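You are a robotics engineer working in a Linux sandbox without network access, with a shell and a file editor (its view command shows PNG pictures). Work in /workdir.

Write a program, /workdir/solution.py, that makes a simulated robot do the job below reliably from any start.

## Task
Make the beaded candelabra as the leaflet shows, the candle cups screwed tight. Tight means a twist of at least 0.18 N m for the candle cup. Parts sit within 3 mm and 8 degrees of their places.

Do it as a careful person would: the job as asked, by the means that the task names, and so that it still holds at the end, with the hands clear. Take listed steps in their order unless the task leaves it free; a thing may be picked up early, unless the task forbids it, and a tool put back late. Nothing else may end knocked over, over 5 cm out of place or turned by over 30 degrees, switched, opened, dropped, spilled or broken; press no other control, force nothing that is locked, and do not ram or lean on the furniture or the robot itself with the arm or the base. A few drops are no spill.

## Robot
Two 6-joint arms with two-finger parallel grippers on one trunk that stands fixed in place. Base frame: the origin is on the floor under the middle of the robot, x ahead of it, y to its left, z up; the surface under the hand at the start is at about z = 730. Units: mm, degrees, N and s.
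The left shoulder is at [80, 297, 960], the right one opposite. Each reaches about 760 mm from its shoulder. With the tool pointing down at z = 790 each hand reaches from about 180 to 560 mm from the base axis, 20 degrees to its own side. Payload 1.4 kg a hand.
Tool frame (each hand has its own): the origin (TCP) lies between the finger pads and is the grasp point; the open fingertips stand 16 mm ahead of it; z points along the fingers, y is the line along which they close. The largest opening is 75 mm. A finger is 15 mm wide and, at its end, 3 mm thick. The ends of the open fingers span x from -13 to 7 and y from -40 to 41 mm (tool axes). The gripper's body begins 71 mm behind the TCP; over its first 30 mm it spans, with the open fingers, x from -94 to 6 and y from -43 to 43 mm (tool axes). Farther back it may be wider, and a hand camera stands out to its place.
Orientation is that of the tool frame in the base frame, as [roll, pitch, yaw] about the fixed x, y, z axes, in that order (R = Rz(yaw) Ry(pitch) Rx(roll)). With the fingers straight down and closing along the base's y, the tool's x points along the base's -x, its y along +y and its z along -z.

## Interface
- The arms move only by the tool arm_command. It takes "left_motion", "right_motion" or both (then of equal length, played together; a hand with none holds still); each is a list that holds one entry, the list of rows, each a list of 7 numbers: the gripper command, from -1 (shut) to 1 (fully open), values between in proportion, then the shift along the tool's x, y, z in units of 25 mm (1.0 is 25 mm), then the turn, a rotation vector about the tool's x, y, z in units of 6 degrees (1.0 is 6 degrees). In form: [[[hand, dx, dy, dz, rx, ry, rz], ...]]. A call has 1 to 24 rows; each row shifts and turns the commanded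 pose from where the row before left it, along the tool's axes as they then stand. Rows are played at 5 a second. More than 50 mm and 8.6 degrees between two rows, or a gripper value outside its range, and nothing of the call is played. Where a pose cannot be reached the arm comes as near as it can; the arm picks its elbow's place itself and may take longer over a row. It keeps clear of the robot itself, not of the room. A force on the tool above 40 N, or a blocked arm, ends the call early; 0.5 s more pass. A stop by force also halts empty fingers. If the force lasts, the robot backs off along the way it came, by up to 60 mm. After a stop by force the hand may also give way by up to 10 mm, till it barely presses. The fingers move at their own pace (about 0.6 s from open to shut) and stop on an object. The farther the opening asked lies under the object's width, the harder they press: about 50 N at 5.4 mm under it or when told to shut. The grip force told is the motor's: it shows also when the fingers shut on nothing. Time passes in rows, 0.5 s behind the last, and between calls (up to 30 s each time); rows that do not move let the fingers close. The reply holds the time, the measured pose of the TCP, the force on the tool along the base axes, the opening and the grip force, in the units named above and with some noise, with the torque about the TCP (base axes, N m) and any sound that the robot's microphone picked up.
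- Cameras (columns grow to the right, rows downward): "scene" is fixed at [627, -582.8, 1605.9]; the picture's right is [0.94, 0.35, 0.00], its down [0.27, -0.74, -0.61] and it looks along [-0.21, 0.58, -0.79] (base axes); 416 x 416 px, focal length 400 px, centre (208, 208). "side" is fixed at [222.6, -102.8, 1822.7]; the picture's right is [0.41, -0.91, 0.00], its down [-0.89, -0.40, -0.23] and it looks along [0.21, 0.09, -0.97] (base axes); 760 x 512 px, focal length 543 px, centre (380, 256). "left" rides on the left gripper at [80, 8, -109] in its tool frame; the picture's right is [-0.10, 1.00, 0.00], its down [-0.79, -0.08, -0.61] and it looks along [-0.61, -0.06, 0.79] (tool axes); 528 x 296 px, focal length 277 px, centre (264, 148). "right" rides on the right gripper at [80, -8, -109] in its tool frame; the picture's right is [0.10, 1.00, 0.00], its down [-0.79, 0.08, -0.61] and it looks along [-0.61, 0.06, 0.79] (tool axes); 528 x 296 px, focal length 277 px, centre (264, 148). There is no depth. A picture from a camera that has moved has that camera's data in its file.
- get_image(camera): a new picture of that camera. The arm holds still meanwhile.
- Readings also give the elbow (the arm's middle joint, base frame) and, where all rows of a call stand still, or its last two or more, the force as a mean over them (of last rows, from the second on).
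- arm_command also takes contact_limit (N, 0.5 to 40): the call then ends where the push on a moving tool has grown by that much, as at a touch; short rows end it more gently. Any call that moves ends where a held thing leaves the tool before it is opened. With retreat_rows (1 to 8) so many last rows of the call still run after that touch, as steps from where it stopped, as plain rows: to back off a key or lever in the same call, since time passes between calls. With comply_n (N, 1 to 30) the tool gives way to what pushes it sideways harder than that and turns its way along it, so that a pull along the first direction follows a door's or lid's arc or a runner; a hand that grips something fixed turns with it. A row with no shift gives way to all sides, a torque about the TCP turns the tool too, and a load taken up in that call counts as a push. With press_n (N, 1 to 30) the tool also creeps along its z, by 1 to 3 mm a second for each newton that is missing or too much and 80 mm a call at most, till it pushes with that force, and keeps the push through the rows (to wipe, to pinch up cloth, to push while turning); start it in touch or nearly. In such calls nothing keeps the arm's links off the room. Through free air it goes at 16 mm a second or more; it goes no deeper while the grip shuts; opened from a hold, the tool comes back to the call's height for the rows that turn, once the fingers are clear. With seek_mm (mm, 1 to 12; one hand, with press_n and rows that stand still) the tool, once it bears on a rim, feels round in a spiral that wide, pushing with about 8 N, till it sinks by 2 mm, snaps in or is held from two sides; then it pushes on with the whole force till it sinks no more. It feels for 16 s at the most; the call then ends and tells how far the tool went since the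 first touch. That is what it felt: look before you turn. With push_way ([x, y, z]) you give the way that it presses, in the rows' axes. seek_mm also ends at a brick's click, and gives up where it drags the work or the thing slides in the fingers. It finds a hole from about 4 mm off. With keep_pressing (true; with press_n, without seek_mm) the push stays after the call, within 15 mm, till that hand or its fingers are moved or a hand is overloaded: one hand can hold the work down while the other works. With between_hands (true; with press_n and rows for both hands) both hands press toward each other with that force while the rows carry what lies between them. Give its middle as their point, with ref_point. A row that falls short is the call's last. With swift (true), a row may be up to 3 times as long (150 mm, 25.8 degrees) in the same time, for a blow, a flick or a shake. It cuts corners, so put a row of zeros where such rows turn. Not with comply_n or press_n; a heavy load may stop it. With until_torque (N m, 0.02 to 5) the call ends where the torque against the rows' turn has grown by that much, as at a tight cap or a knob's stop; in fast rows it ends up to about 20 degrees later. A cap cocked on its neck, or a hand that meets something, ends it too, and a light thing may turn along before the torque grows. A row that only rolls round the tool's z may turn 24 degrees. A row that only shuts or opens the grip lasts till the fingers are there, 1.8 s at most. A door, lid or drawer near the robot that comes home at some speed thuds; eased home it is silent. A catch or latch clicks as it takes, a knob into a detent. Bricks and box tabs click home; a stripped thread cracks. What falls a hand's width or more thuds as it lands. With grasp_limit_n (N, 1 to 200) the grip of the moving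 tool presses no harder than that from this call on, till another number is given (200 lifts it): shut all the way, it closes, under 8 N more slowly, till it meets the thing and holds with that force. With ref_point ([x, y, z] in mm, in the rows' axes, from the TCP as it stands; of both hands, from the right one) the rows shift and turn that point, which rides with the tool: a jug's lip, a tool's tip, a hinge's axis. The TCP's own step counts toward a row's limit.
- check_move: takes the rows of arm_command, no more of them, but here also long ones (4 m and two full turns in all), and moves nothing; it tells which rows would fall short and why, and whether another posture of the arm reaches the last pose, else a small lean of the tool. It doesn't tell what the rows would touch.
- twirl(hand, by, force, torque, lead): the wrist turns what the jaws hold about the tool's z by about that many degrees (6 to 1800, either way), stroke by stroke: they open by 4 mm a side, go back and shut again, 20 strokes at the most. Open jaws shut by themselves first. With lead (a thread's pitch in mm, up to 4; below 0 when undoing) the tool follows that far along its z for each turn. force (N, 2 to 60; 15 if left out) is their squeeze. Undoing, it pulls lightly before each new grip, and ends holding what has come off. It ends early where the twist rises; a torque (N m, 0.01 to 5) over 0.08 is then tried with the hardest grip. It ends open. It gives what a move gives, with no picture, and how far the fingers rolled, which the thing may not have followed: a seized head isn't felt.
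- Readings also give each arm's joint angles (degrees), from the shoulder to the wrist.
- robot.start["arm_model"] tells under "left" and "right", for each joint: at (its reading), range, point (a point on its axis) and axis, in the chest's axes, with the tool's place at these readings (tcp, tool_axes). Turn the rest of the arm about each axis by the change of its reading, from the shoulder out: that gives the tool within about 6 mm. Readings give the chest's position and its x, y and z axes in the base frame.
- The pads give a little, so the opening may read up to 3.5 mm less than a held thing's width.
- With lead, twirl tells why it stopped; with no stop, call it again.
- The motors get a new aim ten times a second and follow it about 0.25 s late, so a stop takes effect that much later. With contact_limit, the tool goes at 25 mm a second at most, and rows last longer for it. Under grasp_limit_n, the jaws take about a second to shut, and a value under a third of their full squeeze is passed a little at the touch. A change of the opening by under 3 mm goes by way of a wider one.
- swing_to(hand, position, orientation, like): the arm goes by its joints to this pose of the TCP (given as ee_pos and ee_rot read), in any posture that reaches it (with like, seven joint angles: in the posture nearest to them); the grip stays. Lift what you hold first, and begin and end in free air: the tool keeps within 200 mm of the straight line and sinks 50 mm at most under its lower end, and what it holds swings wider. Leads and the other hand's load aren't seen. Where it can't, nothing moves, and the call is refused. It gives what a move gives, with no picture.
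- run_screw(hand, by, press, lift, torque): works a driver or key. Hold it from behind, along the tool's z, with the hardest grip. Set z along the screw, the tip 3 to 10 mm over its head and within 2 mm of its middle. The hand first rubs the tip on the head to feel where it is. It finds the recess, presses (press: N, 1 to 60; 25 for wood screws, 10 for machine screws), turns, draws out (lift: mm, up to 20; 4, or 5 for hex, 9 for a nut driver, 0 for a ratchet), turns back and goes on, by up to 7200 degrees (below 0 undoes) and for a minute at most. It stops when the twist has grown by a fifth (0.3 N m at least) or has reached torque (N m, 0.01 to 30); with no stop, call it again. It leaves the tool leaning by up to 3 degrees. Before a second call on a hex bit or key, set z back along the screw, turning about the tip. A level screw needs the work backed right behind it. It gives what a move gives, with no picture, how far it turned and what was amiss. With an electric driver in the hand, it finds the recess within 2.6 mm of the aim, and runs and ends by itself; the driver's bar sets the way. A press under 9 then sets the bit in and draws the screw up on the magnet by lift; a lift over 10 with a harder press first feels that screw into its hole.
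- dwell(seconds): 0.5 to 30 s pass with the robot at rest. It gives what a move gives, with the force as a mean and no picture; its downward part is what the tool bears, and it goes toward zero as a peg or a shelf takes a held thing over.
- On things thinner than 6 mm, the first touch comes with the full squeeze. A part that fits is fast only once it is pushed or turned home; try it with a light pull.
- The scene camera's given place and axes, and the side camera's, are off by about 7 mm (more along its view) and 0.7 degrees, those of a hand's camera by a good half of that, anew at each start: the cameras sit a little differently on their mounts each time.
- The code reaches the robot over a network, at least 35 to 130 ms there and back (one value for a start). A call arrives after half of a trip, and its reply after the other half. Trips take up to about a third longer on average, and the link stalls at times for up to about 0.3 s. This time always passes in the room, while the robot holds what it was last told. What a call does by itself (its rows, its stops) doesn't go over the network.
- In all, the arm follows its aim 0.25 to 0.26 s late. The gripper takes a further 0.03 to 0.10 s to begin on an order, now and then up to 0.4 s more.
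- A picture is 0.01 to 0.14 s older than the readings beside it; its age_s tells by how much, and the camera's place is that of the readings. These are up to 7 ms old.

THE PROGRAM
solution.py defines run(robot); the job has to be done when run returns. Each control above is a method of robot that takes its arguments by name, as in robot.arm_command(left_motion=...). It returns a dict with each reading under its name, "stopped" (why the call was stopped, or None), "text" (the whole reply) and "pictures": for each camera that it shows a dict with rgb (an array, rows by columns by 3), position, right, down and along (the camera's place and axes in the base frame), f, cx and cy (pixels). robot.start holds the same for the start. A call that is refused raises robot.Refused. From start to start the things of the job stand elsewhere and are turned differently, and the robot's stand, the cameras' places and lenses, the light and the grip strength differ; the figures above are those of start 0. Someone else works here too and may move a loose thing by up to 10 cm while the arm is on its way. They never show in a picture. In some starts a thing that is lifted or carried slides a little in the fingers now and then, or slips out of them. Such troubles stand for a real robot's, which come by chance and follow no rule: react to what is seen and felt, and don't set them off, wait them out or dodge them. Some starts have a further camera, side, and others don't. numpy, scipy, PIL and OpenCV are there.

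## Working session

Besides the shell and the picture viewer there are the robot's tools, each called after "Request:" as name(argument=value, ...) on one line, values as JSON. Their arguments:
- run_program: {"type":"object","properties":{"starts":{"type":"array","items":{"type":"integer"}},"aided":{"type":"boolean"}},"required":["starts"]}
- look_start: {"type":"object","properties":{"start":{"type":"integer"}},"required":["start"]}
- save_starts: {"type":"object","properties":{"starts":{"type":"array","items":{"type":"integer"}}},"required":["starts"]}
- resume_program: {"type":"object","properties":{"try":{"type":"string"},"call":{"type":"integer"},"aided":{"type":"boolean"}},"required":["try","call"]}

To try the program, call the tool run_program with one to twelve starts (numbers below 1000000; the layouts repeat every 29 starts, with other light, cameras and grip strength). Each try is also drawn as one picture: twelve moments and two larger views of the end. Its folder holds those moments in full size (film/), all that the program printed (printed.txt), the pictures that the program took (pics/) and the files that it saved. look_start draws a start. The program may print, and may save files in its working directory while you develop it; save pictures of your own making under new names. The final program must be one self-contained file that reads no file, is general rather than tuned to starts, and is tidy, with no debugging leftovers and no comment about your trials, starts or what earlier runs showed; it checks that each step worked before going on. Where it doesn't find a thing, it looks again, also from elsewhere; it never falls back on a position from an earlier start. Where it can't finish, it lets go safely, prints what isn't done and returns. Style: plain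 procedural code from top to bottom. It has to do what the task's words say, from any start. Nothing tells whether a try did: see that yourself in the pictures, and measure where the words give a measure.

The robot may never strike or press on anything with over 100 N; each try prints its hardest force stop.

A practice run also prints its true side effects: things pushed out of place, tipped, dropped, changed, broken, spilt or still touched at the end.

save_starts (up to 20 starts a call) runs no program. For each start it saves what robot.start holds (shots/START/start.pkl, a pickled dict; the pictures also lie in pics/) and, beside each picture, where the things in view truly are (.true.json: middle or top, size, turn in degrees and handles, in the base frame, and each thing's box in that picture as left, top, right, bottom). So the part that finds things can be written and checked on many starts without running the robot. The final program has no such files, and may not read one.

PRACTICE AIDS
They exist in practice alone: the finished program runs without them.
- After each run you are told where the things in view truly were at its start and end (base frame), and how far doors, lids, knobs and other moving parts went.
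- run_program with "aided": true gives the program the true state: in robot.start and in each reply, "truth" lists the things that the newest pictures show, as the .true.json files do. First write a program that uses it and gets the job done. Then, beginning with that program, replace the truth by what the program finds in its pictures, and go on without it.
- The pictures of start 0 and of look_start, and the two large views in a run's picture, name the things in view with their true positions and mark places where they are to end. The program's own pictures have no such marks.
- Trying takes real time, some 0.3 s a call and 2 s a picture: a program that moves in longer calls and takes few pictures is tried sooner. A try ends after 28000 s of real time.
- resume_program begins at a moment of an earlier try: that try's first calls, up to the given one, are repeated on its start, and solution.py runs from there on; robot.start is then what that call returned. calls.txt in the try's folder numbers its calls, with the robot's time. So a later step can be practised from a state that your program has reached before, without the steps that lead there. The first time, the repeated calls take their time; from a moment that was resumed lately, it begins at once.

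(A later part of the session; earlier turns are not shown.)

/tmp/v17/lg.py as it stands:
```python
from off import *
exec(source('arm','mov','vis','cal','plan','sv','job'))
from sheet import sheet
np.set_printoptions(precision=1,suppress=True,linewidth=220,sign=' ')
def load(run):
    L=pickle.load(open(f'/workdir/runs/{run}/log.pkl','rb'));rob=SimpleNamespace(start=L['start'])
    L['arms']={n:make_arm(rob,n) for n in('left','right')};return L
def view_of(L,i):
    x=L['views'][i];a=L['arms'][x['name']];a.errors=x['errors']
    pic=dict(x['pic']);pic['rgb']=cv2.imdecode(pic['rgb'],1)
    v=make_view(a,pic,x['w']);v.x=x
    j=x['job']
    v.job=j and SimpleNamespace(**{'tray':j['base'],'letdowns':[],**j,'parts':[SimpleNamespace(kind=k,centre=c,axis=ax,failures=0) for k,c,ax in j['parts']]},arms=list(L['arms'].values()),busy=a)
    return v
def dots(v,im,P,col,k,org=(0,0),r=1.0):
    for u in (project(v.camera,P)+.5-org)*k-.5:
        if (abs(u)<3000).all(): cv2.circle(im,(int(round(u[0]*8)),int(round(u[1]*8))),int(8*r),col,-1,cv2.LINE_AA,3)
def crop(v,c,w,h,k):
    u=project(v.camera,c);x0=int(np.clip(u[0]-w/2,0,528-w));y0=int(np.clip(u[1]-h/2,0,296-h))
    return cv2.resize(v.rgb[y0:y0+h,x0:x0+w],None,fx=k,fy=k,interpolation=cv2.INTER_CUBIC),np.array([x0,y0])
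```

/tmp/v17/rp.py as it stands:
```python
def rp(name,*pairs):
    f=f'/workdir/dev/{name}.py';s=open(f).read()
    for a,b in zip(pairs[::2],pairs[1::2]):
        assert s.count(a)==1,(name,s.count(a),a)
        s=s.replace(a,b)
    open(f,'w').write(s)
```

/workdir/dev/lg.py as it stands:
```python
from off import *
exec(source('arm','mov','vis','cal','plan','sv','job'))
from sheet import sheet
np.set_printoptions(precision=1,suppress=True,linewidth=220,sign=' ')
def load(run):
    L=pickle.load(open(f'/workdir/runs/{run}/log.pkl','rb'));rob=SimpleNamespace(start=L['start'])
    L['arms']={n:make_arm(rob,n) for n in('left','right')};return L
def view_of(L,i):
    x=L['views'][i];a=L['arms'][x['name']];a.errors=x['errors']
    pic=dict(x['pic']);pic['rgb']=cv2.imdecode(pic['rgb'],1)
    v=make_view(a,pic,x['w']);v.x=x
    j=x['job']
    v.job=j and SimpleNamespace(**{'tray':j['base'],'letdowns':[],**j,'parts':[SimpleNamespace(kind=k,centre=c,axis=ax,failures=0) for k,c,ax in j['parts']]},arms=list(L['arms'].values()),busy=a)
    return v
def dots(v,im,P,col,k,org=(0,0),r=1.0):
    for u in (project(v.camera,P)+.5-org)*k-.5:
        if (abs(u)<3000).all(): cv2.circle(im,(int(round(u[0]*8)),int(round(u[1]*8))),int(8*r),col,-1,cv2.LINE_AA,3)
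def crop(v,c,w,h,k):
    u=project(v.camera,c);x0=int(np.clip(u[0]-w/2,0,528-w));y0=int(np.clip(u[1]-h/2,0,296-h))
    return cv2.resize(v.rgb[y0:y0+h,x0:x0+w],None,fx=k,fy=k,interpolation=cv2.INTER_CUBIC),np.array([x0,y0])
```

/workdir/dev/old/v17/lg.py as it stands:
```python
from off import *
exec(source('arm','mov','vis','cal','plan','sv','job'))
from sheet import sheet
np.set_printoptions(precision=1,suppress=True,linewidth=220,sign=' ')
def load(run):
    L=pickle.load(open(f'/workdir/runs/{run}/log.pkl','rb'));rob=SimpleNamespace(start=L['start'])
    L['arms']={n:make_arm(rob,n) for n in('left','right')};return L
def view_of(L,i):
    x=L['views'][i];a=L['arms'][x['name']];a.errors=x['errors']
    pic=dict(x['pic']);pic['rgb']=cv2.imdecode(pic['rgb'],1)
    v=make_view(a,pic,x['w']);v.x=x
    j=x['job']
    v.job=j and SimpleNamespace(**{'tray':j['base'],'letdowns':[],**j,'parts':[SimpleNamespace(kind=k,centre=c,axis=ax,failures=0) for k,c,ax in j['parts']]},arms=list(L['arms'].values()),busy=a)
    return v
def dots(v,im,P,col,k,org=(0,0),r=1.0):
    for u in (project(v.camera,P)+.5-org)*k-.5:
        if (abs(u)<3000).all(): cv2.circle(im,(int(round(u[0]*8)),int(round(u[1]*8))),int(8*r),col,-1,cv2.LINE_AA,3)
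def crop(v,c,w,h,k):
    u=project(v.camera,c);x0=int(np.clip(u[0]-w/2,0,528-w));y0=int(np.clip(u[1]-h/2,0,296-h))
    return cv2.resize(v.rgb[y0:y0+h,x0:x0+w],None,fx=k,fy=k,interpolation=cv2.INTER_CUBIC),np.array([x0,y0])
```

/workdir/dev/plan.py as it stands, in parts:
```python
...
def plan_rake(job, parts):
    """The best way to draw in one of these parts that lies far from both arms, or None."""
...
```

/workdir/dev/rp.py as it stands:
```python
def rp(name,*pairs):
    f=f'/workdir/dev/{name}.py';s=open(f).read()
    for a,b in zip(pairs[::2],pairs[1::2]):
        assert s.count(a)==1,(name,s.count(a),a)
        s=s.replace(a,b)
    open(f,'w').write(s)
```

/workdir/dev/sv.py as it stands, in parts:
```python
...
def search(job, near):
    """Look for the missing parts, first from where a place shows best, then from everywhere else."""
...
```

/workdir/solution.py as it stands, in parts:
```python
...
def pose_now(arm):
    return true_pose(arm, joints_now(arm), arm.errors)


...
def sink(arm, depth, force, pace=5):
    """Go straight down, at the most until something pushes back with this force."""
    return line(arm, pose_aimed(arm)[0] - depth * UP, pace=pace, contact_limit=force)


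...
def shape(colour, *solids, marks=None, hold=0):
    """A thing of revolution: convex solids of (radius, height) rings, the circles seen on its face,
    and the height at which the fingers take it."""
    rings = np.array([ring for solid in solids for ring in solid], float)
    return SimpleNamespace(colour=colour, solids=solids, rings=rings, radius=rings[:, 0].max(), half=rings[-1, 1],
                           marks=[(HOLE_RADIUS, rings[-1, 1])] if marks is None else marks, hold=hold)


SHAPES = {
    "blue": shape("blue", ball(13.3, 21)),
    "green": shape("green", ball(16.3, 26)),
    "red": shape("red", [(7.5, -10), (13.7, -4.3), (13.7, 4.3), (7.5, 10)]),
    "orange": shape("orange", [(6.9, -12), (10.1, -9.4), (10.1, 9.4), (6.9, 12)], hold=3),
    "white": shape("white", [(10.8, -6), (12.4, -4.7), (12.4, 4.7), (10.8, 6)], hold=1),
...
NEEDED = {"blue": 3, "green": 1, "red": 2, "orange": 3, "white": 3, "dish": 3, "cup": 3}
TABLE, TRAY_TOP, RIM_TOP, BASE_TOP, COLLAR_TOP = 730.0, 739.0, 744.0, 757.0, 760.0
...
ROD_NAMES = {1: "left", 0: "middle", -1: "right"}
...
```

Request:
resume_program(try="027_start128", call=756, aided=true)

```text
start 128: the program ran to its end; ended at 1569 s after 262 calls; force stops 0; side effects: none; picture: runs/029_start128/film.png
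truly, at the start (base frame, mm): blue round bead middle [544.0, 295.0, 749.0], turned 67.0 degrees; white disc bead middle [448.0, -15.0, 745.0], turned -55.0 degrees; orange barrel bead middle [623.0, 398.0, 742.0], turned -117.0 degrees; drip dish middle [476.0, 310.0, 744.0], turned -146.0 degrees; green large round bead middle [645.0, 24.0, 752.0], turned 102.0 degrees; white disc bead middle [698.0, 371.0, 736.0], turned -131.0 degrees; red lantern bead middle [440.0, 125.0, 749.0], turned 160.0 degrees; orange barrel bead middle [333.0, 386.0, 742.0], turned 50.0 degrees; red lantern bead middle [488.0, -126.0, 749.0], turned 135.0 degrees; blue round bead middle [441.0, -73.0, 749.0], turned 40.0 degrees; drip dish middle [350.0, 159.0, 735.0], turned -58.0 degrees; blue round bead middle [609.0, -142.0, 749.0], turned -16.0 degrees; white disc bead middle [620.0, 70.0, 745.0], turned -92.0 degrees; orange barrel bead middle [419.0, -142.0, 751.0], turned 1.0 degrees; drip dish middle [723.0, -273.0, 735.0], turned -2.0 degrees; candle cup middle [279.0, -110.0, 748.0], turned -99.0 degrees
truly, at the end (base frame, mm): blue round bead middle [531.0, 123.0, 771.0], turned 47.0 degrees; white disc bead middle [530.0, -33.0, 788.0], turned -40.0 degrees; drip dish middle [530.0, 45.0, 889.0], turned 127.0 degrees; green large round bead middle [530.0, 45.0, 774.0], turned 120.0 degrees; red lantern bead middle [530.0, 45.0, 809.0], turned 146.0 degrees; orange barrel bead middle [531.0, 45.0, 831.0], turned 2.0 degrees; red lantern bead middle [531.0, 45.0, 853.0], turned 148.0 degrees; blue round bead middle [530.0, 45.0, 873.0], turned 52.0 degrees; drip dish middle [531.0, 123.0, 823.0], turned -54.0 degrees; blue round bead middle [530.0, -33.0, 771.0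], turned -3.0 degrees; orange barrel bead middle [530.0, -34.0, 806.0], turned 17.0 degrees; drip dish middle [530.0, -33.0, 823.0], turned 24.0 degrees; candle cup middle [530.0, 123.0, 839.0], turned -95.0 degrees; candle cup middle [530.0, -33.0, 839.0], turned 119.0 degrees; candle cup middle [530.0, 45.0, 905.0], turned -17.0 degrees
end 1569.1 {-1: ['blue', 'white', 'orange', 'dish', 'cup'], 0: ['green', 'white', 'red', 'orange', 'red', 'blue', 'dish', 'cup'], 1: ['blue', 'white', 'orange', 'dish', 'cup']}
```

```bash
cd /workdir; grep -v "stroke\| cup v" runs/029_start128/out.txt | cut -c1-170 | sed -n 24,60p; cat > dev/w62.py <<'E'
from lg import *
import re,glob
for f in sorted(glob.glob('/workdir/runs/02[357]_start*/out.txt')):
    run=f.split('/')[-2]
    for l in open(f):
        m=re.search(r"^ *([\d.]+) #\d+ RAKE \('(\w+)', '(\w+)', array\(\[(.*?)\]",l)
        if m:
            L=load(run);t=float(m.group(1));i=min(k for k,x in enumerate(L['views']) if x['t']>=t and x['job'] and hasattr(x['job'],'keys'))
            for x in L['views'][:i+1]: L['arms'][x['name']].errors=x['errors']
            v=view_of(L,i);job=v.job;job.failed_poses=[];c=np.array(m.group(4).split(','),float)
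            p=min(job.parts,key=lambda p:np.linalg.norm(p.centre-c));w=plan_rake(job,[p])
            print(run,l.strip()[-60:],'| now',w and (w.style,round(w.cost,1)))
E
python3 dev/w62.py
```

```text
1182.2 #39  held v11 0.94 [ 3.7  1.2  8.1] lean [-41.6 -39. ] err [-0.9  0.2  4.8] tilt 91
1188.6 #43 PLAN cup () left [ 310.1  101.7  745. ] h-47 t38 lift 0 cost 15.5 onto None
1192.4 #46  look v12 0.66 moved [ 6.7  2.  -1. ] axis [-0.7 -0.7  0.4] err [-0.2  0.8  0. ] tilt 69
1192.4 #46  take None []
1192.4 #46 PLAN cup () left [ 316.8  103.8  744. ] h-45 t26 lift 0 cost 16.8 onto None
1195.0 #48  look v13 0.68 moved [ 1.4 -0.9 -1.5] axis [-0.7 -0.7  0.4] err [ 1.2 -0.1 -1.5] tilt 69
1199.1 #51  close v14 True [-1.2 -0.   1.6] err [ 0.1  0.5  0. ] tilt 69 elbow 137
1203.4 #54  take [ 2.3 -0.   8.4] w 39.7 [(40.3, 5.4), (39.7, 53.2)]
1203.4 #55  held v15 0.81 [ 3.3  1.1  6.1] lean [-37.9 -37.9] err [ 0.   2.2  2.5] tilt 69
1203.4 #55 PUT (array([344.6,  -3.7, 745.8]), -136, array([-0.9,  0.5,  0.2]))
1208.6 #58  held v16 0.94 [ 3.9  1.3  5.6] lean [-50.5  25.7] err [-1.5 -1.6  3.1] tilt 82
1212.4 #60   stop sink<put_down stopped in row 6 (left hand): the force on the tool changed by as much as was asked; the comman p [345.3  -3.3 751.3] F [0.6, -1.2, 1.2] w
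1214.8 #62 ---- natural
1214.8 #62 PLAN cup (0,) None
1214.8 #62 PLAN cup () left [ 350.9    0.3  743.3] h333 t38 lift 0 cost 0.8 onto None
1220.3 #65  look v17 0.79 moved [ 1.  -0.6  1.7] axis [-0.9  0.4  0.2] 
1224.1 #68  close v18 True [-0.2 -0.4  0. ] err [-0.9  0.8  1. ] tilt 90 elbow 125
1228.4 #71  take [-1.5  0.  11.1] w 26.6 [(27.2, 7.1), (26.6, 51.5)]
1228.4 #72  held v19 0.94 [  3.    0.   16.3] lean [-45.4  23.5] 
1228.4 #72 PUT (array([306. , -10.6, 760.8]), -110, array([-0. , -0.1,  1. ]))
1233.3 #75  held v20 1.03 [ 2.6 -1.6 16. ] lean [ 0.7 -7.8] err [-0.7  6.8  0.4] tilt 20
1239.6 #79 PLAN cup (0,) left [ 312.6    0.3  748. ] h-50 t32 lift 0 cost 0.2 onto -28
1244.0 #82  look v21 1.01 moved [ -0.9 -15.7  -1.4] axis [ 0.  0.  1.] err [ 0.6 -1.3 -1.4] tilt 0
1244.0 #82  take None []
1244.0 #82 PLAN cup (0,) left [311.6 -15.3 746.6] h-63 t32 lift 0 cost 0.3 onto -28
1246.1 #84  look v22 1.04 moved [-0.3  0.7  0.8] axis [ 0.  0.  1.] err [ 0.3 -0.7 -0.7] tilt 0
1250.1 #87  close v23 True [-0.2  0.1  1.1] err [-0.5 -0.3  0.1] tilt 0 elbow 123
1254.4 #90  take [ 4.3 -0.  11.4] w 26.2 [(26.9, 8.1), (26.2, 53.9)]
1259.0 #94  held v24 0.74 [  4.2   0.2  10.4] lean [ 2.  -2.2] err [ 0.7 -0.7 -0.8] tilt 0
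1259.0 #94  rod 0.52 [-1.2 -4.4  0.3] hl [ 1.  -4.5  0.3]
1265.6 #98   stop feel_for_tip<thread stopped in row 3 (left hand): the force on the tool changed by as much as was asked; the comman p [ 528.8   45.4  920.3] F [0.6, 0.2
1265.6 #98  FEEL cup True [ 0.9  0.8 -6.5] F [0.6, 0.2, 0.5]
1274.7 #104  base v25 x1 0.49 [530.1  44.6  -0.7] [-1. -2. -1.]
1274.7 #104  seen v25 0.76 5.7 err [ 0.1 -0.4 -5. ] tilt 0
1461.0 #197  base v38 x1 0.50 [530.1  44.6  -0.7] [-1. -2. -1.]
1479.6 #205  base v39 x1 0.55 [530.1  44.6  -0.7] [-1. -2. -1.]
1523.7 #224   stop turn_cup<screw stopped in row 7 (left hand): the torque grew by the amount asked; the commanded pose is now th p [ 523.7   41.8  915.8] F [-2.8, 2.9, 0
025_start119 , array([ 0.,  0.,  1.]), (66, 65, 0), np.float64(18.3), '') | now ((66, 65, 0), np.float64(18.3))
025_start119 ray([ 1. ,  0.3,  0. ]), (66, 65, 16), np.float64(14.2), '') | now ((46, 0, 16), np.float64(8.1))
025_start122  array([ 0.,  0.,  1.]), (54, 65, -6), np.float64(17.8), '') | now ((54, 65, -6), np.float64(17.8))
```

```bash
cd /workdir/dev; python3 - <<'E'
from rp import rp
rp('plan','''ROD_NAMES = {1: "left", 0: "middle", -1: "right"}
''','''ROD_NAMES = {1: "left", 0: "middle", -1: "right"}
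PART_NAMES = {kind: kind if SHAPES[kind].colour == "brass" else kind + " bead" for kind in NEEDED}
''')
rp('job','''        sink(arm, pose_now(arm)[0][2] - TABLE, 10)
''','''        sink(arm, pose_now(arm)[0][2] - TABLE, 10)
    else:
        print(f"The {PART_NAMES[held.kind]} has left the fingers; looking for it.")
''',
'no picture shows the {kind} on','no picture shows the {PART_NAMES[kind]} on',
'f"{kind} on the {ROD_NAMES[rod]} rod"','f"{PART_NAMES[kind]} on the {ROD_NAMES[rod]} rod"')
E
cd ..; python3 dev/mk.py; awk 'length>120{print FNR}' solution.py; python3 -m pyflakes solution.py 2>&1 | head; grep -n "open(\|pickle\|truth\|import \|print(" solution.py; grep -n "#" solution.py | cut -c1-150; python3 - <<'E'
import ast,re
s=open('/workdir/solution.py').read();t=ast.parse(s)
names=[n.name for n in t.body if isinstance(n,ast.FunctionDef)]+[x.id for n in t.body if isinstance(n,ast.Assign) for g in n.targets for x in ast.walk(g) if isinstance(x,ast.Name)]
print('unused',[n for n in names if len(re.findall(r'\b'+n+r'\b',s))<2])
E
mkdir -p dev/old/v19; cp dev/{arm,mov,vis,cal,plan,sv,job}.py solution.py dev/old/v19/
```

```text
1903 lines
python3.13: No module named pyflakes
3:import itertools
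4:from types import SimpleNamespace
6:import cv2
7:import numpy as np
8:from scipy.optimize import least_squares
9:from scipy.spatial.transform import Rotation
1566:        print(f"The {PART_NAMES[held.kind]} has left the fingers; looking for it.")
1869:            print(f"Not confirmed: no picture shows the {PART_NAMES[kind]} on the {ROD_NAMES[rod]} rod.")
1893:        print("Not done: the candelabra's base was not found, so nothing is assembled.")
1901:        print("Not done:", ", ".join(f"{PART_NAMES[kind]} on the {ROD_NAMES[rod]} rod" for kind, rod in steps))
1903:        print("Done: all parts are on their rods, and the three cups are tight.")
14:# ---------------------------------------------------------------- arm model
18:# Spread and usual size of each error of an arm: joint zeros, place and lean of its foot,
19:# joint gains, sag, and the place and turn of its camera.
163:# ---------------------------------------------------------------- moving
289:# ---------------------------------------------------------------- shapes
319:# One finger and its slide in the tool frame; y counts outward from the pad.
403:# ---------------------------------------------------------------- pictures
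544:    # White is too like the tray's colour to count for much, so there the dark hole counts the more.
610:# ---------------------------------------------------------------- finding the base and the parts
616:# The lean of a fallen cup that rests on its foot and its shoulder.
795:# ---------------------------------------------------------------- calibration
934:# ---------------------------------------------------------------- keeping clear
1037:# ---------------------------------------------------------------- choosing how to take and bring a part
1039:# The leaflet's steps, as parts and their rods.
1047:# Places that both hands reach well.
1259:            # A part that comes to lie is best stood up later if its foot points away from a shoulder.
1275:# ---------------------------------------------------------------- looking
1277:# Looks over the table by the left hand (mirrored for the right): swing and reach
1278:# from the shoulder, height, heading and tilt.
1461:# ---------------------------------------------------------------- taking and putting down
1485:    # Fingertips that bear hard on the floor wouldn't slide shut.
1511:    # For a flat part, and after a miss, the fingertips go a little farther, and lower where the arm is soft.
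1516:        # Shut lightly first, lest a part that is caught at its edge shoot away.
1594:# ---------------------------------------------------------------- threading
1596:# A hole feels for a rod's tip along this path (ahead, aside and up from the tip), round one probe after another.
1675:# ---------------------------------------------------------------- screwing
1677:# Twists in N m: one that ends a stroke, and one that shows a cup to be tight with room for the reading's error.
1796:# ---------------------------------------------------------------- the job
unused ['run']
```

Request:
run_program(starts=[136,137,138,139,140,141,142,143,144,145,146,147])

```text
start 136: the program ran to its end; ended at 1221 s after 772 calls; force stops 0; side effects: none; picture: runs/030_start136/film.png
truly, at the start (base frame, mm): blue round bead middle [449.0, -77.0, 749.0], turned 92.0 degrees; white disc bead middle [574.0, -195.0, 745.0], turned 90.0 degrees; orange barrel bead middle [594.0, 39.0, 751.0], turned -81.0 degrees; drip dish middle [671.0, 306.0, 735.0], turned -66.0 degrees; green large round bead middle [438.0, -184.0, 752.0], turned -179.0 degrees; white disc bead middle [428.0, 14.0, 745.0], turned 18.0 degrees; red lantern bead middle [382.0, -32.0, 740.0], turned 90.0 degrees; orange barrel bead middle [434.0, 100.0, 751.0], turned -178.0 degrees; red lantern bead middle [417.0, -399.0, 740.0], turned 66.0 degrees; blue round bead middle [641.0, 22.0, 749.0], turned 143.0 degrees; drip dish middle [354.0, 42.0, 735.0], turned 9.0 degrees; blue round bead middle [620.0, -46.0, 749.0], turned 75.0 degrees; white disc bead middle [630.0, 184.0, 745.0], turned 6.0 degrees; orange barrel bead middle [521.0, -224.0, 751.0], turned 158.0 degrees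; drip dish middle [711.0, -401.0, 735.0], turned 25.0 degrees; candle cup middle [471.0, -267.0, 757.0], turned 117.0 degrees
truly, at the end (base frame, mm): blue round bead middle [530.0, -135.0, 771.0], turned 81.0 degrees; white disc bead middle [531.0, -135.0, 788.0], turned 47.0 degrees; orange barrel bead middle [531.0, -57.0, 831.0], turned -72.0 degrees; drip dish middle [531.0, 21.0, 823.0], turned -99.0 degrees; green large round bead middle [530.0, -57.0, 774.0], turned -169.0 degrees; white disc bead middle [530.0, -57.0, 793.0], turned 17.0 degrees; red lantern bead middle [531.0, -57.0, 853.0], turned 108.0 degrees; orange barrel bead middle [531.0, 21.0, 806.0], turned 169.0 degrees; red lantern bead middle [530.0, -57.0, 809.0], turned 106.0 degrees; blue round bead middle [532.0, 21.0, 771.0], turned 125.0 degrees; drip dish middle [531.0, -57.0, 889.0], turned -42.0 degrees; blue round bead middle [531.0, -57.0, 873.0], turned 37.0 degrees; white disc bead middle [531.0, 21.0, 788.0], turned -14.0 degrees; orange barrel bead middle [531.0, -135.0, 806.0], turned 167.0 degrees; drip dish middle [531.0, -135.0, 823.0], turned 53.0 degrees; candle cup middle [531.0, -135.0, 839.0], turned 99.0 degrees
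Done: all parts are on their rods, and the three cups are tight.

start 137: the program ran to its end; ended at 1511 s after 910 calls; force stops 0; side effects: none; picture: runs/030_start137/film.png
truly, at the start (base frame, mm): blue round bead middle [687.0, -32.0, 749.0], turned 102.0 degrees; white disc bead middle [488.0, -359.0, 736.0], turned 170.0 degrees; orange barrel bead middle [580.0, 170.0, 751.0], turned 1.0 degrees; drip dish middle [474.0, 236.0, 744.0], turned 126.0 degrees; green large round bead middle [691.0, -323.0, 743.0], turned -154.0 degrees; white disc bead middle [668.0, 24.0, 745.0], turned -31.0 degrees; red lantern bead middle [397.0, -13.0, 740.0], turned 165.0 degrees; orange barrel bead middle [421.0, 327.0, 742.0], turned -119.0 degrees; red lantern bead middle [352.0, -172.0, 740.0], turned 35.0 degrees; blue round bead middle [474.0, 163.0, 749.0], turned 52.0 degrees; drip dish middle [677.0, 367.0, 735.0], turned 151.0 degrees; blue round bead middle [548.0, -364.0, 740.0], turned 13.0 degrees; white disc bead middle [498.0, 337.0, 736.0], turned -159.0 degrees; orange barrel bead middle [534.0, -273.0, 751.0], turned 91.0 degrees; drip dish middle [546.0, -225.0, 744.0], turned -4.0 degrees; candle cup middle [484.0, -138.0, 757.0], turned 110.0 degrees
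truly, at the end (base frame, mm): blue round bead middle [580.0, -7.0, 873.0], turned 82.0 degrees; white disc bead middle [579.0, -86.0, 788.0], turned -160.0 degrees; orange barrel bead middle [580.0, -8.0, 831.0], turned -19.0 degrees; drip dish middle [580.0, -7.0, 889.0], turned 103.0 degrees; green large round bead middle [580.0, -7.0, 774.0], turned -141.0 degrees; white disc bead middle [580.0, -8.0, 793.0], turned -65.0 degrees; red lantern bead middle [580.0, -8.0, 809.0], turned 151.0 degrees; orange barrel bead middle [581.0, 71.0, 806.0], turned -149.0 degrees; red lantern bead middle [580.0, -8.0, 853.0], turned 26.0 degrees; blue round bead middle [581.0, 70.0, 771.0], turned 47.0 degrees; drip dish middle [581.0, 71.0, 823.0], turned 119.0 degrees; blue round bead middle [579.0, -86.0, 771.0], turned 42.0 degrees; white disc bead middle [581.0, 70.0, 788.0], turned 171.0 degrees; orange barrel bead middle [579.0, -85.0, 806.0], turned 73.0 degrees; drip dish middle [579.0, -85.0, 823.0], turned 8.0 degrees; candle cup middle [580.0, -7.0, 905.0], turned 67.0 degrees
Done: all parts are on their rods, and the three cups are tight.

start 138: the program ran to its end; ended at 1432 s after 945 calls; force stops 0; side effects: none; picture: runs/030_start138/film.png
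truly, at the start (base frame, mm): blue round bead middle [603.0, 74.0, 749.0], turned -152.0 degrees; white disc bead middle [611.0, -272.0, 736.0], turned -45.0 degrees; orange barrel bead middle [429.0, 366.0, 751.0], turned -136.0 degrees; drip dish middle [546.0, 446.0, 735.0], turned 25.0 degrees; green large round bead middle [478.0, -67.0, 752.0], turned -34.0 degrees; white disc bead middle [432.0, 313.0, 745.0], turned 57.0 degrees; red lantern bead middle [460.0, -255.0, 740.0], turned 7.0 degrees; orange barrel bead middle [735.0, 337.0, 742.0], turned 144.0 degrees; red lantern bead middle [444.0, 35.0, 749.0], turned -85.0 degrees; blue round bead middle [535.0, 377.0, 750.0], turned -142.0 degrees; drip dish middle [331.0, 275.0, 735.0], turned 153.0 degrees; blue round bead middle [572.0, -68.0, 749.0], turned -134.0 degrees; white disc bead middle [598.0, 124.0, 745.0], turned -72.0 degrees; orange barrel bead middle [424.0, 110.0, 751.0], turned -2.0 degrees; drip dish middle [279.0, -4.0, 735.0], turned -15.0 degrees; candle cup middle [425.0, -134.0, 757.0], turned -88.0 degrees
truly, at the end (base frame, mm): blue round bead middle [529.0, 93.0, 873.0], turned -162.0 degrees; white disc bead middle [527.0, 14.0, 788.0], turned -15.0 degrees; orange barrel bead middle [531.0, 171.0, 806.0], turned 160.0 degrees; drip dish middle [531.0, 171.0, 823.0], turned -9.0 degrees; green large round bead middle [530.0, 92.0, 774.0], turned -19.0 degrees; white disc bead middle [530.0, 170.0, 788.0], turned 38.0 degrees; red lantern bead middle [529.0, 93.0, 853.0], turned 37.0 degrees; orange barrel bead middle [529.0, 93.0, 831.0], turned 116.0 degrees; red lantern bead middle [529.0, 92.0, 809.0], turned -77.0 degrees; blue round bead middle [531.0, 170.0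, 771.0], turned -168.0 degrees; drip dish middle [529.0, 93.0, 889.0], turned 10.0 degrees; blue round bead middle [528.0, 14.0, 771.0], turned -131.0 degrees; white disc bead middle [529.0, 92.0, 793.0], turned -57.0 degrees; orange barrel bead middle [527.0, 14.0, 806.0], turned -7.0 degrees; drip dish middle [527.0, 14.0, 823.0], turned -57.0 degrees; candle cup middle [528.0, 14.0, 839.0], turned -89.0 degrees
The dish has left the fingers; looking for it.
Done: all parts are on their rods, and the three cups are tight.

start 139: the program ran to its end; ended at 1223 s after 785 calls; force stops 0; side effects: none; picture: runs/030_start139/film.png
truly, at the start (base frame, mm): blue round bead middle [338.0, -176.0, 740.0], turned -79.0 degrees; white disc bead middle [642.0, -195.0, 745.0], turned 10.0 degrees; orange barrel bead middle [635.0, 5.0, 751.0], turned -31.0 degrees; drip dish middle [469.0, 321.0, 735.0], turned -118.0 degrees; green large round bead middle [626.0, -104.0, 752.0], turned -68.0 degrees; white disc bead middle [538.0, 159.0, 745.0], turned -178.0 degrees; red lantern bead middle [437.0, -175.0, 749.0], turned 145.0 degrees; orange barrel bead middle [463.0, -36.0, 751.0], turned 151.0 degrees; red lantern bead middle [445.0, -274.0, 749.0], turned 141.0 degrees; blue round bead middle [352.0, -113.0, 740.0], turned -57.0 degrees; drip dish middle [609.0, 166.0, 744.0], turned -156.0 degrees; blue round bead middle [566.0, -374.0, 740.0], turned 151.0 degrees; white disc bead middle [443.0, 209.0, 745.0], turned -130.0 degrees; orange barrel bead middle [553.0, -289.0, 751.0], turned 102.0 degrees; drip dish middle [493.0, -404.0, 735.0], turned -122.0 degrees; candle cup middle [623.0, -249.0, 757.0], turned 142.0 degrees
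truly, at the end (base frame, mm): blue round bead middle [531.0, -135.0, 771.0], turned -84.0 degrees; white disc bead middle [532.0, -134.0, 788.0], turned 30.0 degrees; orange barrel bead middle [532.0, -56.0, 831.0], turned -42.0 degrees; drip dish middle [532.0, 22.0, 823.0], turned -142.0 degrees; green large round bead middle [531.0, -57.0, 774.0], turned -72.0 degrees; white disc bead middle [532.0, -56.0, 793.0], turned 160.0 degrees; red lantern bead middle [532.0, -56.0, 853.0], turned 158.0 degrees; orange barrel bead middle [531.0, 22.0, 806.0], turned 150.0 degrees; red lantern bead middle [531.0, -56.0, 809.0], turned 164.0 degrees; blue round bead middle [532.0, 21.0, 771.0], turned -33.0 degrees; drip dish middle [532.0, -56.0, 889.0], turned 162.0 degrees; white disc bead middle [532.0, 22.0, 788.0], turned -149.0 degrees; orange barrel bead middle [532.0, -134.0, 806.0], turned 121.0 degrees; drip dish middle [531.0, -134.0, 823.0], turned -89.0 degrees; candle cup middle [532.0, -134.0, 839.0], turned 127.0 degrees; candle cup middle [532.0, 22.0, 839.0], turned -100.0 degrees
The dish has left the fingers; looking for it.
Done: all parts are on their rods, and the three cups are tight.

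start 140: the program ran to its end; ended at 1318 s after 803 calls; force stops 0; side effects: none; picture: runs/030_start140/film.png
truly, at the start (base frame, mm): blue round bead middle [504.0, 403.0, 740.0], turned -90.0 degrees; white disc bead middle [448.0, -287.0, 736.0], turned -70.0 degrees; orange barrel bead middle [562.0, 417.0, 742.0], turned -31.0 degrees; drip dish middle [432.0, 265.0, 744.0], turned 26.0 degrees; green large round bead middle [347.0, -122.0, 743.0], turned -68.0 degrees; white disc bead middle [441.0, 208.0, 745.0], turned 86.0 degrees; red lantern bead middle [363.0, -60.0, 740.0], turned 93.0 degrees; orange barrel bead middle [629.0, 281.0, 751.0], turned 53.0 degrees; red lantern bead middle [449.0, 149.0, 749.0], turned -38.0 degrees; blue round bead middle [610.0, 89.0, 749.0], turned 7.0 degrees; drip dish middle [434.0, -16.0, 744.0], turned 8.0 degrees; blue round bead middle [642.0, -161.0, 749.0], turned 41.0 degrees; white disc bead middle [500.0, -124.0, 745.0], turned -168.0 degrees; orange barrel bead middle [592.0, -319.0, 742.0], turned -124.0 degrees; drip dish middle [635.0, -27.0, 744.0], turned 60.0 degrees; candle cup middle [722.0, -229.0, 748.0], turned -101.0 degrees
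truly, at the end (base frame, mm): blue round bead middle [533.0, 121.0, 771.0], turned -125.0 degrees; white disc bead middle [532.0, -35.0, 788.0], turned -43.0 degrees; orange barrel bead middle [533.0, 121.0, 806.0], turned -66.0 degrees; drip dish middle [533.0, 121.0, 823.0], turned 9.0 degrees; green large round bead middle [533.0, 43.0, 774.0], turned -66.0 degrees; white disc bead middle [533.0, 121.0, 788.0], turned 79.0 degrees; red lantern bead middle [533.0, 43.0, 853.0], turned 100.0 degrees; orange barrel bead middle [533.0, 43.0, 831.0], turned 25.0 degrees; red lantern bead middle [533.0, 43.0, 809.0], turned -51.0 degrees; blue round bead middle [533.0, 43.0, 873.0], turned 7.0 degrees; drip dish middle [533.0, -35.0, 823.0], turned 24.0 degrees; blue round bead middle [533.0, -36.0, 771.0], turned 68.0 degrees; white disc bead middle [533.0, 43.0, 793.0], turned -153.0 degrees; orange barrel bead middle [532.0, -35.0, 806.0], turned -92.0 degrees; drip dish middle [533.0, 43.0, 889.0], turned 79.0 degrees; candle cup middle [533.0, -35.0, 839.0], turned -106.0 degrees
Done: all parts are on their rods, and the three cups are tight.

start 141: the program ran to its end; ended at 1411 s after 875 calls; force stops 0; side effects: none; picture: runs/030_start141/film.png
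truly, at the start (base frame, mm): blue round bead middle [497.0, 297.0, 749.0], turned 99.0 degrees; white disc bead middle [359.0, -11.0, 736.0], turned 47.0 degrees; orange barrel bead middle [576.0, 434.0, 742.0], turned 96.0 degrees; drip dish middle [650.0, 407.0, 735.0], turned 81.0 degrees; green large round bead middle [349.0, 156.0, 743.0], turned 92.0 degrees; white disc bead middle [498.0, 196.0, 745.0], turned 3.0 degrees; red lantern bead middle [454.0, -65.0, 749.0], turned 20.0 degrees; orange barrel bead middle [344.0, 67.0, 742.0], turned -95.0 degrees; red lantern bead middle [544.0, -115.0, 749.0], turned 55.0 degrees; blue round bead middle [566.0, 207.0, 749.0], turned -177.0 degrees; drip dish middle [433.0, 304.0, 744.0], turned -69.0 degrees; blue round bead middle [517.0, -329.0, 740.0], turned 87.0 degrees; white disc bead middle [644.0, 22.0, 745.0], turned -162.0 degrees; orange barrel bead middle [689.0, -258.0, 742.0], turned -4.0 degrees; drip dish middle [362.0, -93.0, 735.0], turned -160.0 degrees; candle cup middle [368.0, -161.0, 748.0], turned 18.0 degrees
truly, at the end (base frame, mm): blue round bead middle [532.0, 122.0, 771.0], turned 79.0 degrees; white disc bead middle [531.0, -34.0, 788.0], turned 58.0 degrees; orange barrel bead middle [531.0, 123.0, 806.0], turned 59.0 degrees; drip dish middle [532.0, 122.0, 823.0], turned 50.0 degrees; green large round bead middle [532.0, 44.0, 774.0], turned -40.0 degrees; white disc bead middle [532.0, 122.0, 788.0], turned -5.0 degrees; red lantern bead middle [531.0, 44.0, 853.0], turned 23.0 degrees; orange barrel bead middle [531.0, 44.0, 831.0], turned -110.0 degrees; red lantern bead middle [531.0, 44.0, 809.0], turned 72.0 degrees; blue round bead middle [531.0, 45.0, 873.0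], turned -174.0 degrees; drip dish middle [531.0, 45.0, 889.0], turned 95.0 degrees; blue round bead middle [531.0, -34.0, 771.0], turned 120.0 degrees; white disc bead middle [531.0, 44.0, 793.0], turned -167.0 degrees; orange barrel bead middle [530.0, -34.0, 806.0], turned 21.0 degrees; drip dish middle [531.0, -34.0, 823.0], turned -155.0 degrees; candle cup middle [531.0, -34.0, 839.0], turned -8.0 degrees
The green bead has left the fingers; looking for it.
The cup has left the fingers; looking for it.
Done: all parts are on their rods, and the three cups are tight.

start 142: the program ran to its end; ended at 1551 s after 975 calls; force stops 0; side effects: none; picture: runs/030_start142/film.png
truly, at the start (base frame, mm): blue round bead middle [405.0, 190.0, 740.0], turned -89.0 degrees; white disc bead middle [624.0, -190.0, 736.0], turned 176.0 degrees; orange barrel bead middle [692.0, 506.0, 742.0], turned 88.0 degrees; drip dish middle [676.0, 239.0, 744.0], turned 83.0 degrees; green large round bead middle [490.0, -43.0, 752.0], turned -55.0 degrees; white disc bead middle [414.0, 331.0, 736.0], turned -42.0 degrees; red lantern bead middle [506.0, 153.0, 749.0], turned 101.0 degrees; orange barrel bead middle [488.0, 409.0, 751.0], turned 135.0 degrees; red lantern bead middle [660.0, -37.0, 749.0], turned 114.0 degrees; blue round bead middle [474.0, 345.0, 749.0], turned -98.0 degrees; drip dish middle [680.0, 389.0, 744.0], turned 24.0 degrees; blue round bead middle [382.0, 33.0, 740.0], turned -9.0 degrees; white disc bead middle [408.0, 104.0, 736.0], turned -44.0 degrees; orange barrel bead middle [537.0, -126.0, 751.0], turned 41.0 degrees; drip dish middle [486.0, 58.0, 744.0], turned 169.0 degrees; candle cup middle [402.0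, -22.0, 748.0], turned -93.0 degrees
truly, at the end (base frame, mm): blue round bead middle [582.0, 142.0, 873.0], turned -88.0 degrees; white disc bead middle [583.0, 64.0, 788.0], turned -160.0 degrees; orange barrel bead middle [582.0, 142.0, 831.0], turned 65.0 degrees; drip dish middle [582.0, 142.0, 889.0], turned 105.0 degrees; green large round bead middle [583.0, 142.0, 774.0], turned -33.0 degrees; white disc bead middle [582.0, 220.0, 788.0], turned -56.0 degrees; red lantern bead middle [582.0, 143.0, 809.0], turned 102.0 degrees; orange barrel bead middle [583.0, 220.0, 806.0], turned 110.0 degrees; red lantern bead middle [582.0, 142.0, 853.0], turned 158.0 degrees; blue round bead middle [582.0, 220.0, 771.0], turned -114.0 degrees; drip dish middle [583.0, 220.0, 823.0], turned 5.0 degrees; blue round bead middle [583.0, 64.0, 771.0], turned 8.0 degrees; white disc bead middle [583.0, 142.0, 793.0], turned -34.0 degrees; orange barrel bead middle [583.0, 64.0, 806.0], turned 70.0 degrees; drip dish middle [583.0, 64.0, 823.0], turned -177.0 degrees; candle cup middle [582.0, 64.0, 839.0], turned -96.0 degrees
Done: all parts are on their rods, and the three cups are tight.

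start 143: the program ran to its end; ended at 1240 s after 802 calls; force stops 0; side effects: none; picture: runs/030_start143/film.png
truly, at the start (base frame, mm): blue round bead middle [471.0, 234.0, 749.0], turned -50.0 degrees; white disc bead middle [631.0, -223.0, 745.0], turned -142.0 degrees; orange barrel bead middle [336.0, 153.0, 742.0], turned -172.0 degrees; drip dish middle [510.0, 342.0, 735.0], turned -39.0 degrees; green large round bead middle [357.0, -174.0, 743.0], turned 51.0 degrees; white disc bead middle [642.0, 38.0, 745.0], turned -42.0 degrees; red lantern bead middle [604.0, -102.0, 749.0], turned 11.0 degrees; orange barrel bead middle [414.0, 225.0, 751.0], turned 47.0 degrees; red lantern bead middle [698.0, -323.0, 740.0], turned 127.0 degrees; blue round bead middle [707.0, 257.0, 740.0], turned -142.0 degrees; drip dish middle [548.0, 204.0, 744.0], turned -105.0 degrees; blue round bead middle [428.0, -283.0, 749.0], turned 77.0 degrees; white disc bead middle [427.0, -178.0, 745.0], turned 142.0 degrees; orange barrel bead middle [419.0, -368.0, 742.0], turned 23.0 degrees; drip dish middle [335.0, -70.0, 735.0], turned 110.0 degrees; candle cup middle [596.0, -286.0, 757.0], turned 97.0 degrees
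truly, at the end (base frame, mm): blue round bead middle [531.0, 73.0, 771.0], turned -65.0 degrees; white disc bead middle [531.0, -84.0, 788.0], turned -125.0 degrees; orange barrel bead middle [531.0, -6.0, 831.0], turned 160.0 degrees; drip dish middle [532.0, 73.0, 823.0], turned -71.0 degrees; green large round bead middle [531.0, -5.0, 774.0], turned 66.0 degrees; white disc bead middle [531.0, -6.0, 793.0], turned -73.0 degrees; red lantern bead middle [532.0, -6.0, 809.0], turned 47.0 degrees; orange barrel bead middle [532.0, 73.0, 806.0], turned 19.0 degrees; red lantern bead middle [531.0, -6.0, 853.0], turned 159.0 degrees; blue round bead middle [531.0, -5.0, 873.0], turned -178.0 degrees; drip dish middle [531.0, -6.0, 889.0], turned 167.0 degrees; blue round bead middle [532.0, -83.0, 771.0], turned 33.0 degrees; white disc bead middle [532.0, 73.0, 788.0], turned 161.0 degrees; orange barrel bead middle [531.0, -84.0, 806.0], turned 55.0 degrees; drip dish middle [531.0, -83.0, 823.0], turned 146.0 degrees; candle cup middle [531.0, -84.0, 839.0], turned 87.0 degrees
Done: all parts are on their rods, and the three cups are tight.

start 144: the program ran to its end; ended at 1305 s after 821 calls; force stops 0; side effects: none; picture: runs/030_start144/film.png
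truly, at the start (base frame, mm): blue round bead middle [408.0, 338.0, 740.0], turned 28.0 degrees; white disc bead middle [606.0, -377.0, 736.0], turned 160.0 degrees; orange barrel bead middle [566.0, 180.0, 751.0], turned 38.0 degrees; drip dish middle [632.0, 207.0, 744.0], turned -29.0 degrees; green large round bead middle [479.0, -233.0, 752.0], turned 69.0 degrees; white disc bead middle [332.0, 153.0, 736.0], turned 117.0 degrees; red lantern bead middle [637.0, -9.0, 749.0], turned -84.0 degrees; orange barrel bead middle [441.0, -18.0, 751.0], turned 113.0 degrees; red lantern bead middle [344.0, -34.0, 740.0], turned 113.0 degrees; blue round bead middle [437.0, 145.0, 749.0], turned 136.0 degrees; drip dish middle [544.0, 354.0, 735.0], turned -177.0 degrees; blue round bead middle [630.0, -287.0, 750.0], turned 171.0 degrees; white disc bead middle [480.0, 244.0, 745.0], turned 147.0 degrees; orange barrel bead middle [430.0, -250.0, 751.0], turned 58.0 degrees; drip dish middle [621.0, 84.0, 744.0], turned 24.0 degrees; candle cup middle [431.0, -143.0, 757.0], turned -114.0 degrees
truly, at the end (base frame, mm): blue round bead middle [533.0, 73.0, 771.0], turned -4.0 degrees; white disc bead middle [531.0, -83.0, 788.0], turned -167.0 degrees; orange barrel bead middle [532.0, 73.0, 806.0], turned 23.0 degrees; drip dish middle [532.0, -83.0, 823.0], turned -38.0 degrees; green large round bead middle [532.0, -6.0, 774.0], turned 91.0 degrees; white disc bead middle [532.0, -6.0, 793.0], turned 91.0 degrees; red lantern bead middle [532.0, -6.0, 853.0], turned -110.0 degrees; orange barrel bead middle [532.0, -6.0, 831.0], turned 107.0 degrees; red lantern bead middle [532.0, -6.0, 809.0], turned 102.0 degrees; blue round bead middle [532.0, -83.0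, 771.0], turned 109.0 degrees; drip dish middle [533.0, 73.0, 823.0], turned 149.0 degrees; blue round bead middle [532.0, -6.0, 873.0], turned -157.0 degrees; white disc bead middle [533.0, 73.0, 788.0], turned 127.0 degrees; orange barrel bead middle [531.0, -84.0, 806.0], turned 73.0 degrees; drip dish middle [532.0, -6.0, 889.0], turned 64.0 degrees; candle cup middle [531.0, -83.0, 839.0], turned -143.0 degrees
Done: all parts are on their rods, and the three cups are tight.

start 145: the program ran to its end; ended at 1495 s after 930 calls; force stops 0; side effects: none; picture: runs/030_start145/film.png
truly, at the start (base frame, mm): blue round bead middle [417.0, 413.0, 740.0], turned 80.0 degrees; white disc bead middle [588.0, -223.0, 745.0], turned 21.0 degrees; orange barrel bead middle [621.0, -12.0, 751.0], turned -116.0 degrees; drip dish middle [425.0, 153.0, 744.0], turned -60.0 degrees; green large round bead middle [338.0, 110.0, 743.0], turned -71.0 degrees; white disc bead middle [499.0, 316.0, 745.0], turned -90.0 degrees; red lantern bead middle [323.0, -234.0, 740.0], turned 121.0 degrees; orange barrel bead middle [715.0, 338.0, 742.0], turned -127.0 degrees; red lantern bead middle [413.0, -214.0, 749.0], turned -125.0 degrees; blue round bead middle [420.0, 231.0, 749.0], turned 114.0 degrees; drip dish middle [632.0, 59.0, 744.0], turned -5.0 degrees; blue round bead middle [484.0, -103.0, 749.0], turned 2.0 degrees; white disc bead middle [321.0, -53.0, 736.0], turned 45.0 degrees; orange barrel bead middle [412.0, -78.0, 751.0], turned 0.0 degrees; drip dish middle [729.0, -256.0, 735.0], turned -63.0 degrees; candle cup middle [444.0, 88.0, 757.0], turned -157.0 degrees
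truly, at the end (base frame, mm): white disc bead middle [533.0, 44.0, 793.0], turned 0.0 degrees; orange barrel bead middle [533.0, 44.0, 831.0], turned -108.0 degrees; drip dish middle [533.0, 122.0, 823.0], turned -70.0 degrees; green large round bead middle [533.0, 44.0, 774.0], turned -65.0 degrees; white disc bead middle [532.0, 122.0, 788.0], turned -152.0 degrees; red lantern bead middle [533.0, 44.0, 809.0], turned 155.0 degrees; orange barrel bead middle [533.0, 122.0, 806.0], turned -138.0 degrees; red lantern bead middle [533.0, 45.0, 853.0], turned -93.0 degrees; blue round bead middle [533.0, 44.0, 873.0], turned 95.0 degrees; drip dish middle [534.0, 44.0, 889.0], turned -68.0 degrees; blue round bead middle [533.0, -34.0, 771.0], turned 22.0 degrees; white disc bead middle [533.0, -34.0, 788.0], turned 63.0 degrees; orange barrel bead middle [533.0, -34.0, 806.0], turned 21.0 degrees; drip dish middle [533.0, -34.0, 823.0], turned -47.0 degrees; candle cup middle [533.0, -34.0, 839.0], turned 161.0 degrees; candle cup middle [533.0, 122.0, 839.0], turned -45.0 degrees
Done: all parts are on their rods, and the three cups are tight.

start 146: the program ran to its end; ended at 1413 s after 850 calls; force stops 0; side effects: none; picture: runs/030_start146/film.png
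truly, at the start (base frame, mm): blue round bead middle [382.0, 180.0, 743.0], turned -56.0 degrees; white disc bead middle [555.0, -276.0, 745.0], turned 34.0 degrees; orange barrel bead middle [369.0, -24.0, 742.0], turned 57.0 degrees; drip dish middle [499.0, 299.0, 735.0], turned 110.0 degrees; green large round bead middle [645.0, -96.0, 752.0], turned -10.0 degrees; white disc bead middle [578.0, 161.0, 745.0], turned 178.0 degrees; red lantern bead middle [360.0, -126.0, 740.0], turned 45.0 degrees; orange barrel bead middle [412.0, 54.0, 751.0], turned 31.0 degrees; red lantern bead middle [646.0, -10.0, 749.0], turned -72.0 degrees; blue round bead middle [457.0, -47.0, 749.0], turned -16.0 degrees; drip dish middle [666.0, 277.0, 735.0], turned 106.0 degrees; blue round bead middle [453.0, -259.0, 749.0], turned -12.0 degrees; white disc bead middle [348.0, 70.0, 736.0], turned 14.0 degrees; orange barrel bead middle [574.0, -416.0, 742.0], turned 100.0 degrees; drip dish middle [537.0, -206.0, 744.0], turned 90.0 degrees; candle cup middle [444.0, -160.0, 757.0], turned -178.0 degrees
truly, at the end (base frame, mm): blue round bead middle [530.0, -55.0, 873.0], turned -74.0 degrees; white disc bead middle [530.0, -133.0, 788.0], turned 51.0 degrees; orange barrel bead middle [530.0, -55.0, 831.0], turned 65.0 degrees; drip dish middle [530.0, 23.0, 823.0], turned 77.0 degrees; green large round bead middle [530.0, -55.0, 774.0], turned 24.0 degrees; white disc bead middle [530.0, 24.0, 788.0], turned 161.0 degrees; red lantern bead middle [530.0, -55.0, 809.0], turned 41.0 degrees; orange barrel bead middle [531.0, 23.0, 806.0], turned 56.0 degrees; red lantern bead middle [530.0, -55.0, 853.0], turned -47.0 degrees; blue round bead middle [531.0, 23.0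, 771.0], turned -5.0 degrees; drip dish middle [530.0, -54.0, 889.0], turned -136.0 degrees; blue round bead middle [530.0, -133.0, 771.0], turned 0.0 degrees; white disc bead middle [530.0, -55.0, 793.0], turned -10.0 degrees; orange barrel bead middle [530.0, -133.0, 806.0], turned 130.0 degrees; drip dish middle [530.0, -133.0, 823.0], turned 61.0 degrees; candle cup middle [531.0, 23.0, 839.0], turned 170.0 degrees
Done: all parts are on their rods, and the three cups are tight.

start 147: the program ran to its end; ended at 1245 s after 788 calls; force stops 0; side effects: none; picture: runs/030_start147/film.png
truly, at the start (base frame, mm): blue round bead middle [593.0, 95.0, 749.0], turned 103.0 degrees; white disc bead middle [321.0, -224.0, 736.0], turned 176.0 degrees; orange barrel bead middle [373.0, 123.0, 742.0], turned -62.0 degrees; drip dish middle [436.0, 103.0, 744.0], turned -90.0 degrees; green large round bead middle [632.0, -301.0, 752.0], turned -77.0 degrees; white disc bead middle [474.0, 311.0, 736.0], turned -112.0 degrees; red lantern bead middle [546.0, -207.0, 749.0], turned -7.0 degrees; orange barrel bead middle [632.0, -48.0, 751.0], turned -105.0 degrees; red lantern bead middle [443.0, -198.0, 749.0], turned -9.0 degrees; blue round bead middle [542.0, 212.0, 749.0], turned 8.0 degrees; drip dish middle [358.0, 37.0, 735.0], turned 112.0 degrees; blue round bead middle [436.0, -390.0, 740.0], turned -11.0 degrees; white disc bead middle [452.0, 202.0, 745.0], turned -177.0 degrees; orange barrel bead middle [360.0, -94.0, 742.0], turned -48.0 degrees; drip dish middle [437.0, -123.0, 744.0], turned 127.0 degrees; candle cup middle [274.0, -139.0, 748.0], turned -155.0 degrees
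truly, at the end (base frame, mm): blue round bead middle [531.0, -56.0, 873.0], turned 85.0 degrees; white disc bead middle [530.0, -134.0, 788.0], turned -164.0 degrees; orange barrel bead middle [531.0, 22.0, 806.0], turned -88.0 degrees; drip dish middle [531.0, 22.0, 823.0], turned -94.0 degrees; green large round bead middle [531.0, -56.0, 774.0], turned -49.0 degrees; white disc bead middle [530.0, 22.0, 788.0], turned -143.0 degrees; red lantern bead middle [531.0, -55.0, 853.0], turned 8.0 degrees; orange barrel bead middle [531.0, -56.0, 831.0], turned -139.0 degrees; red lantern bead middle [531.0, -56.0, 809.0], turned 2.0 degrees; blue round bead middle [530.0, 23.0, 771.0], turned 24.0 degrees; drip dish middle [531.0, -56.0, 889.0], turned 67.0 degrees; blue round bead middle [531.0, -134.0, 771.0], turned 10.0 degrees; white disc bead middle [530.0, -55.0, 793.0], turned 159.0 degrees; orange barrel bead middle [530.0, -134.0, 806.0], turned -62.0 degrees; drip dish middle [530.0, -134.0, 823.0], turned 118.0 degrees; candle cup middle [530.0, -56.0, 905.0], turned 107.0 degrees
Done: all parts are on their rods, and the three cups are tight.
```

```bash
cd /workdir; ls runs/030_start136 runs/030_start136/film; ls runs/030_start136/pics | tail -4; python3 - <<'E'
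import glob,cv2,numpy as np
ims=[]
for d in sorted(glob.glob('runs/030_start*')):
    f=sorted(glob.glob(d+'/film/*.png'))[-1];im=cv2.imread(f)
    # centre the crop on the red and blue beads
    a=im.astype(int);m=((a[...,0]-a[...,2]>50)&(a[...,0]-a[...,1]>30))|((a[...,1]-a[...,2]>40)&(a[...,1]-a[...,0]>15))
    m=cv2.GaussianBlur(m.astype(np.float32),(0,0),14);y,x=np.unravel_index(m.argmax(),m.shape)
    x0=int(np.clip(x-55,0,im.shape[1]-110));y0=int(np.clip(y-65,0,im.shape[0]-110))
    c=cv2.resize(im[y0:y0+110,x0:x0+110],(400,400),interpolation=cv2.INTER_CUBIC);cv2.putText(c,d[-3:],(4,20),0,.7,(255,0,255),2);ims.append(c)
cv2.imwrite('pics/ends.png',np.vstack([np.hstack(ims[i:i+4]) for i in range(0,12,4)]))
ims=[]
for d in sorted(glob.glob('runs/030_start*')):
    f=sorted(glob.glob(d+'/pics/*.png'),key=lambda f:int(f.split('/')[-1].split('_')[0]))[-1];c=cv2.imread(f)[::-1,::-1].copy();cv2.putText(c,d[-3:],(4,20),0,.7,(255,0,255),2);ims.append(c)
cv2.imwrite('pics/lasts.png',np.vstack([np.hstack(ims[i:i+3]) for i in range(0,12,3)]))
E
cmp solution.py runs/030_start147/solution.py && echo same
```

```text
runs/030_start136:
calls.txt
film
film.png
pics
printed.txt
solution.py

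runs/030_start136/film:
00_0s.png
01_35s.png
02_90s.png
03_129s.png
04_206s.png
05_286s.png
06_442s.png
07_607s.png
08_754s.png
09_883s.png
10_1091s.png
11_1221s.png
815_right.json
815_right.png
832_right.json
832_right.png
same
```

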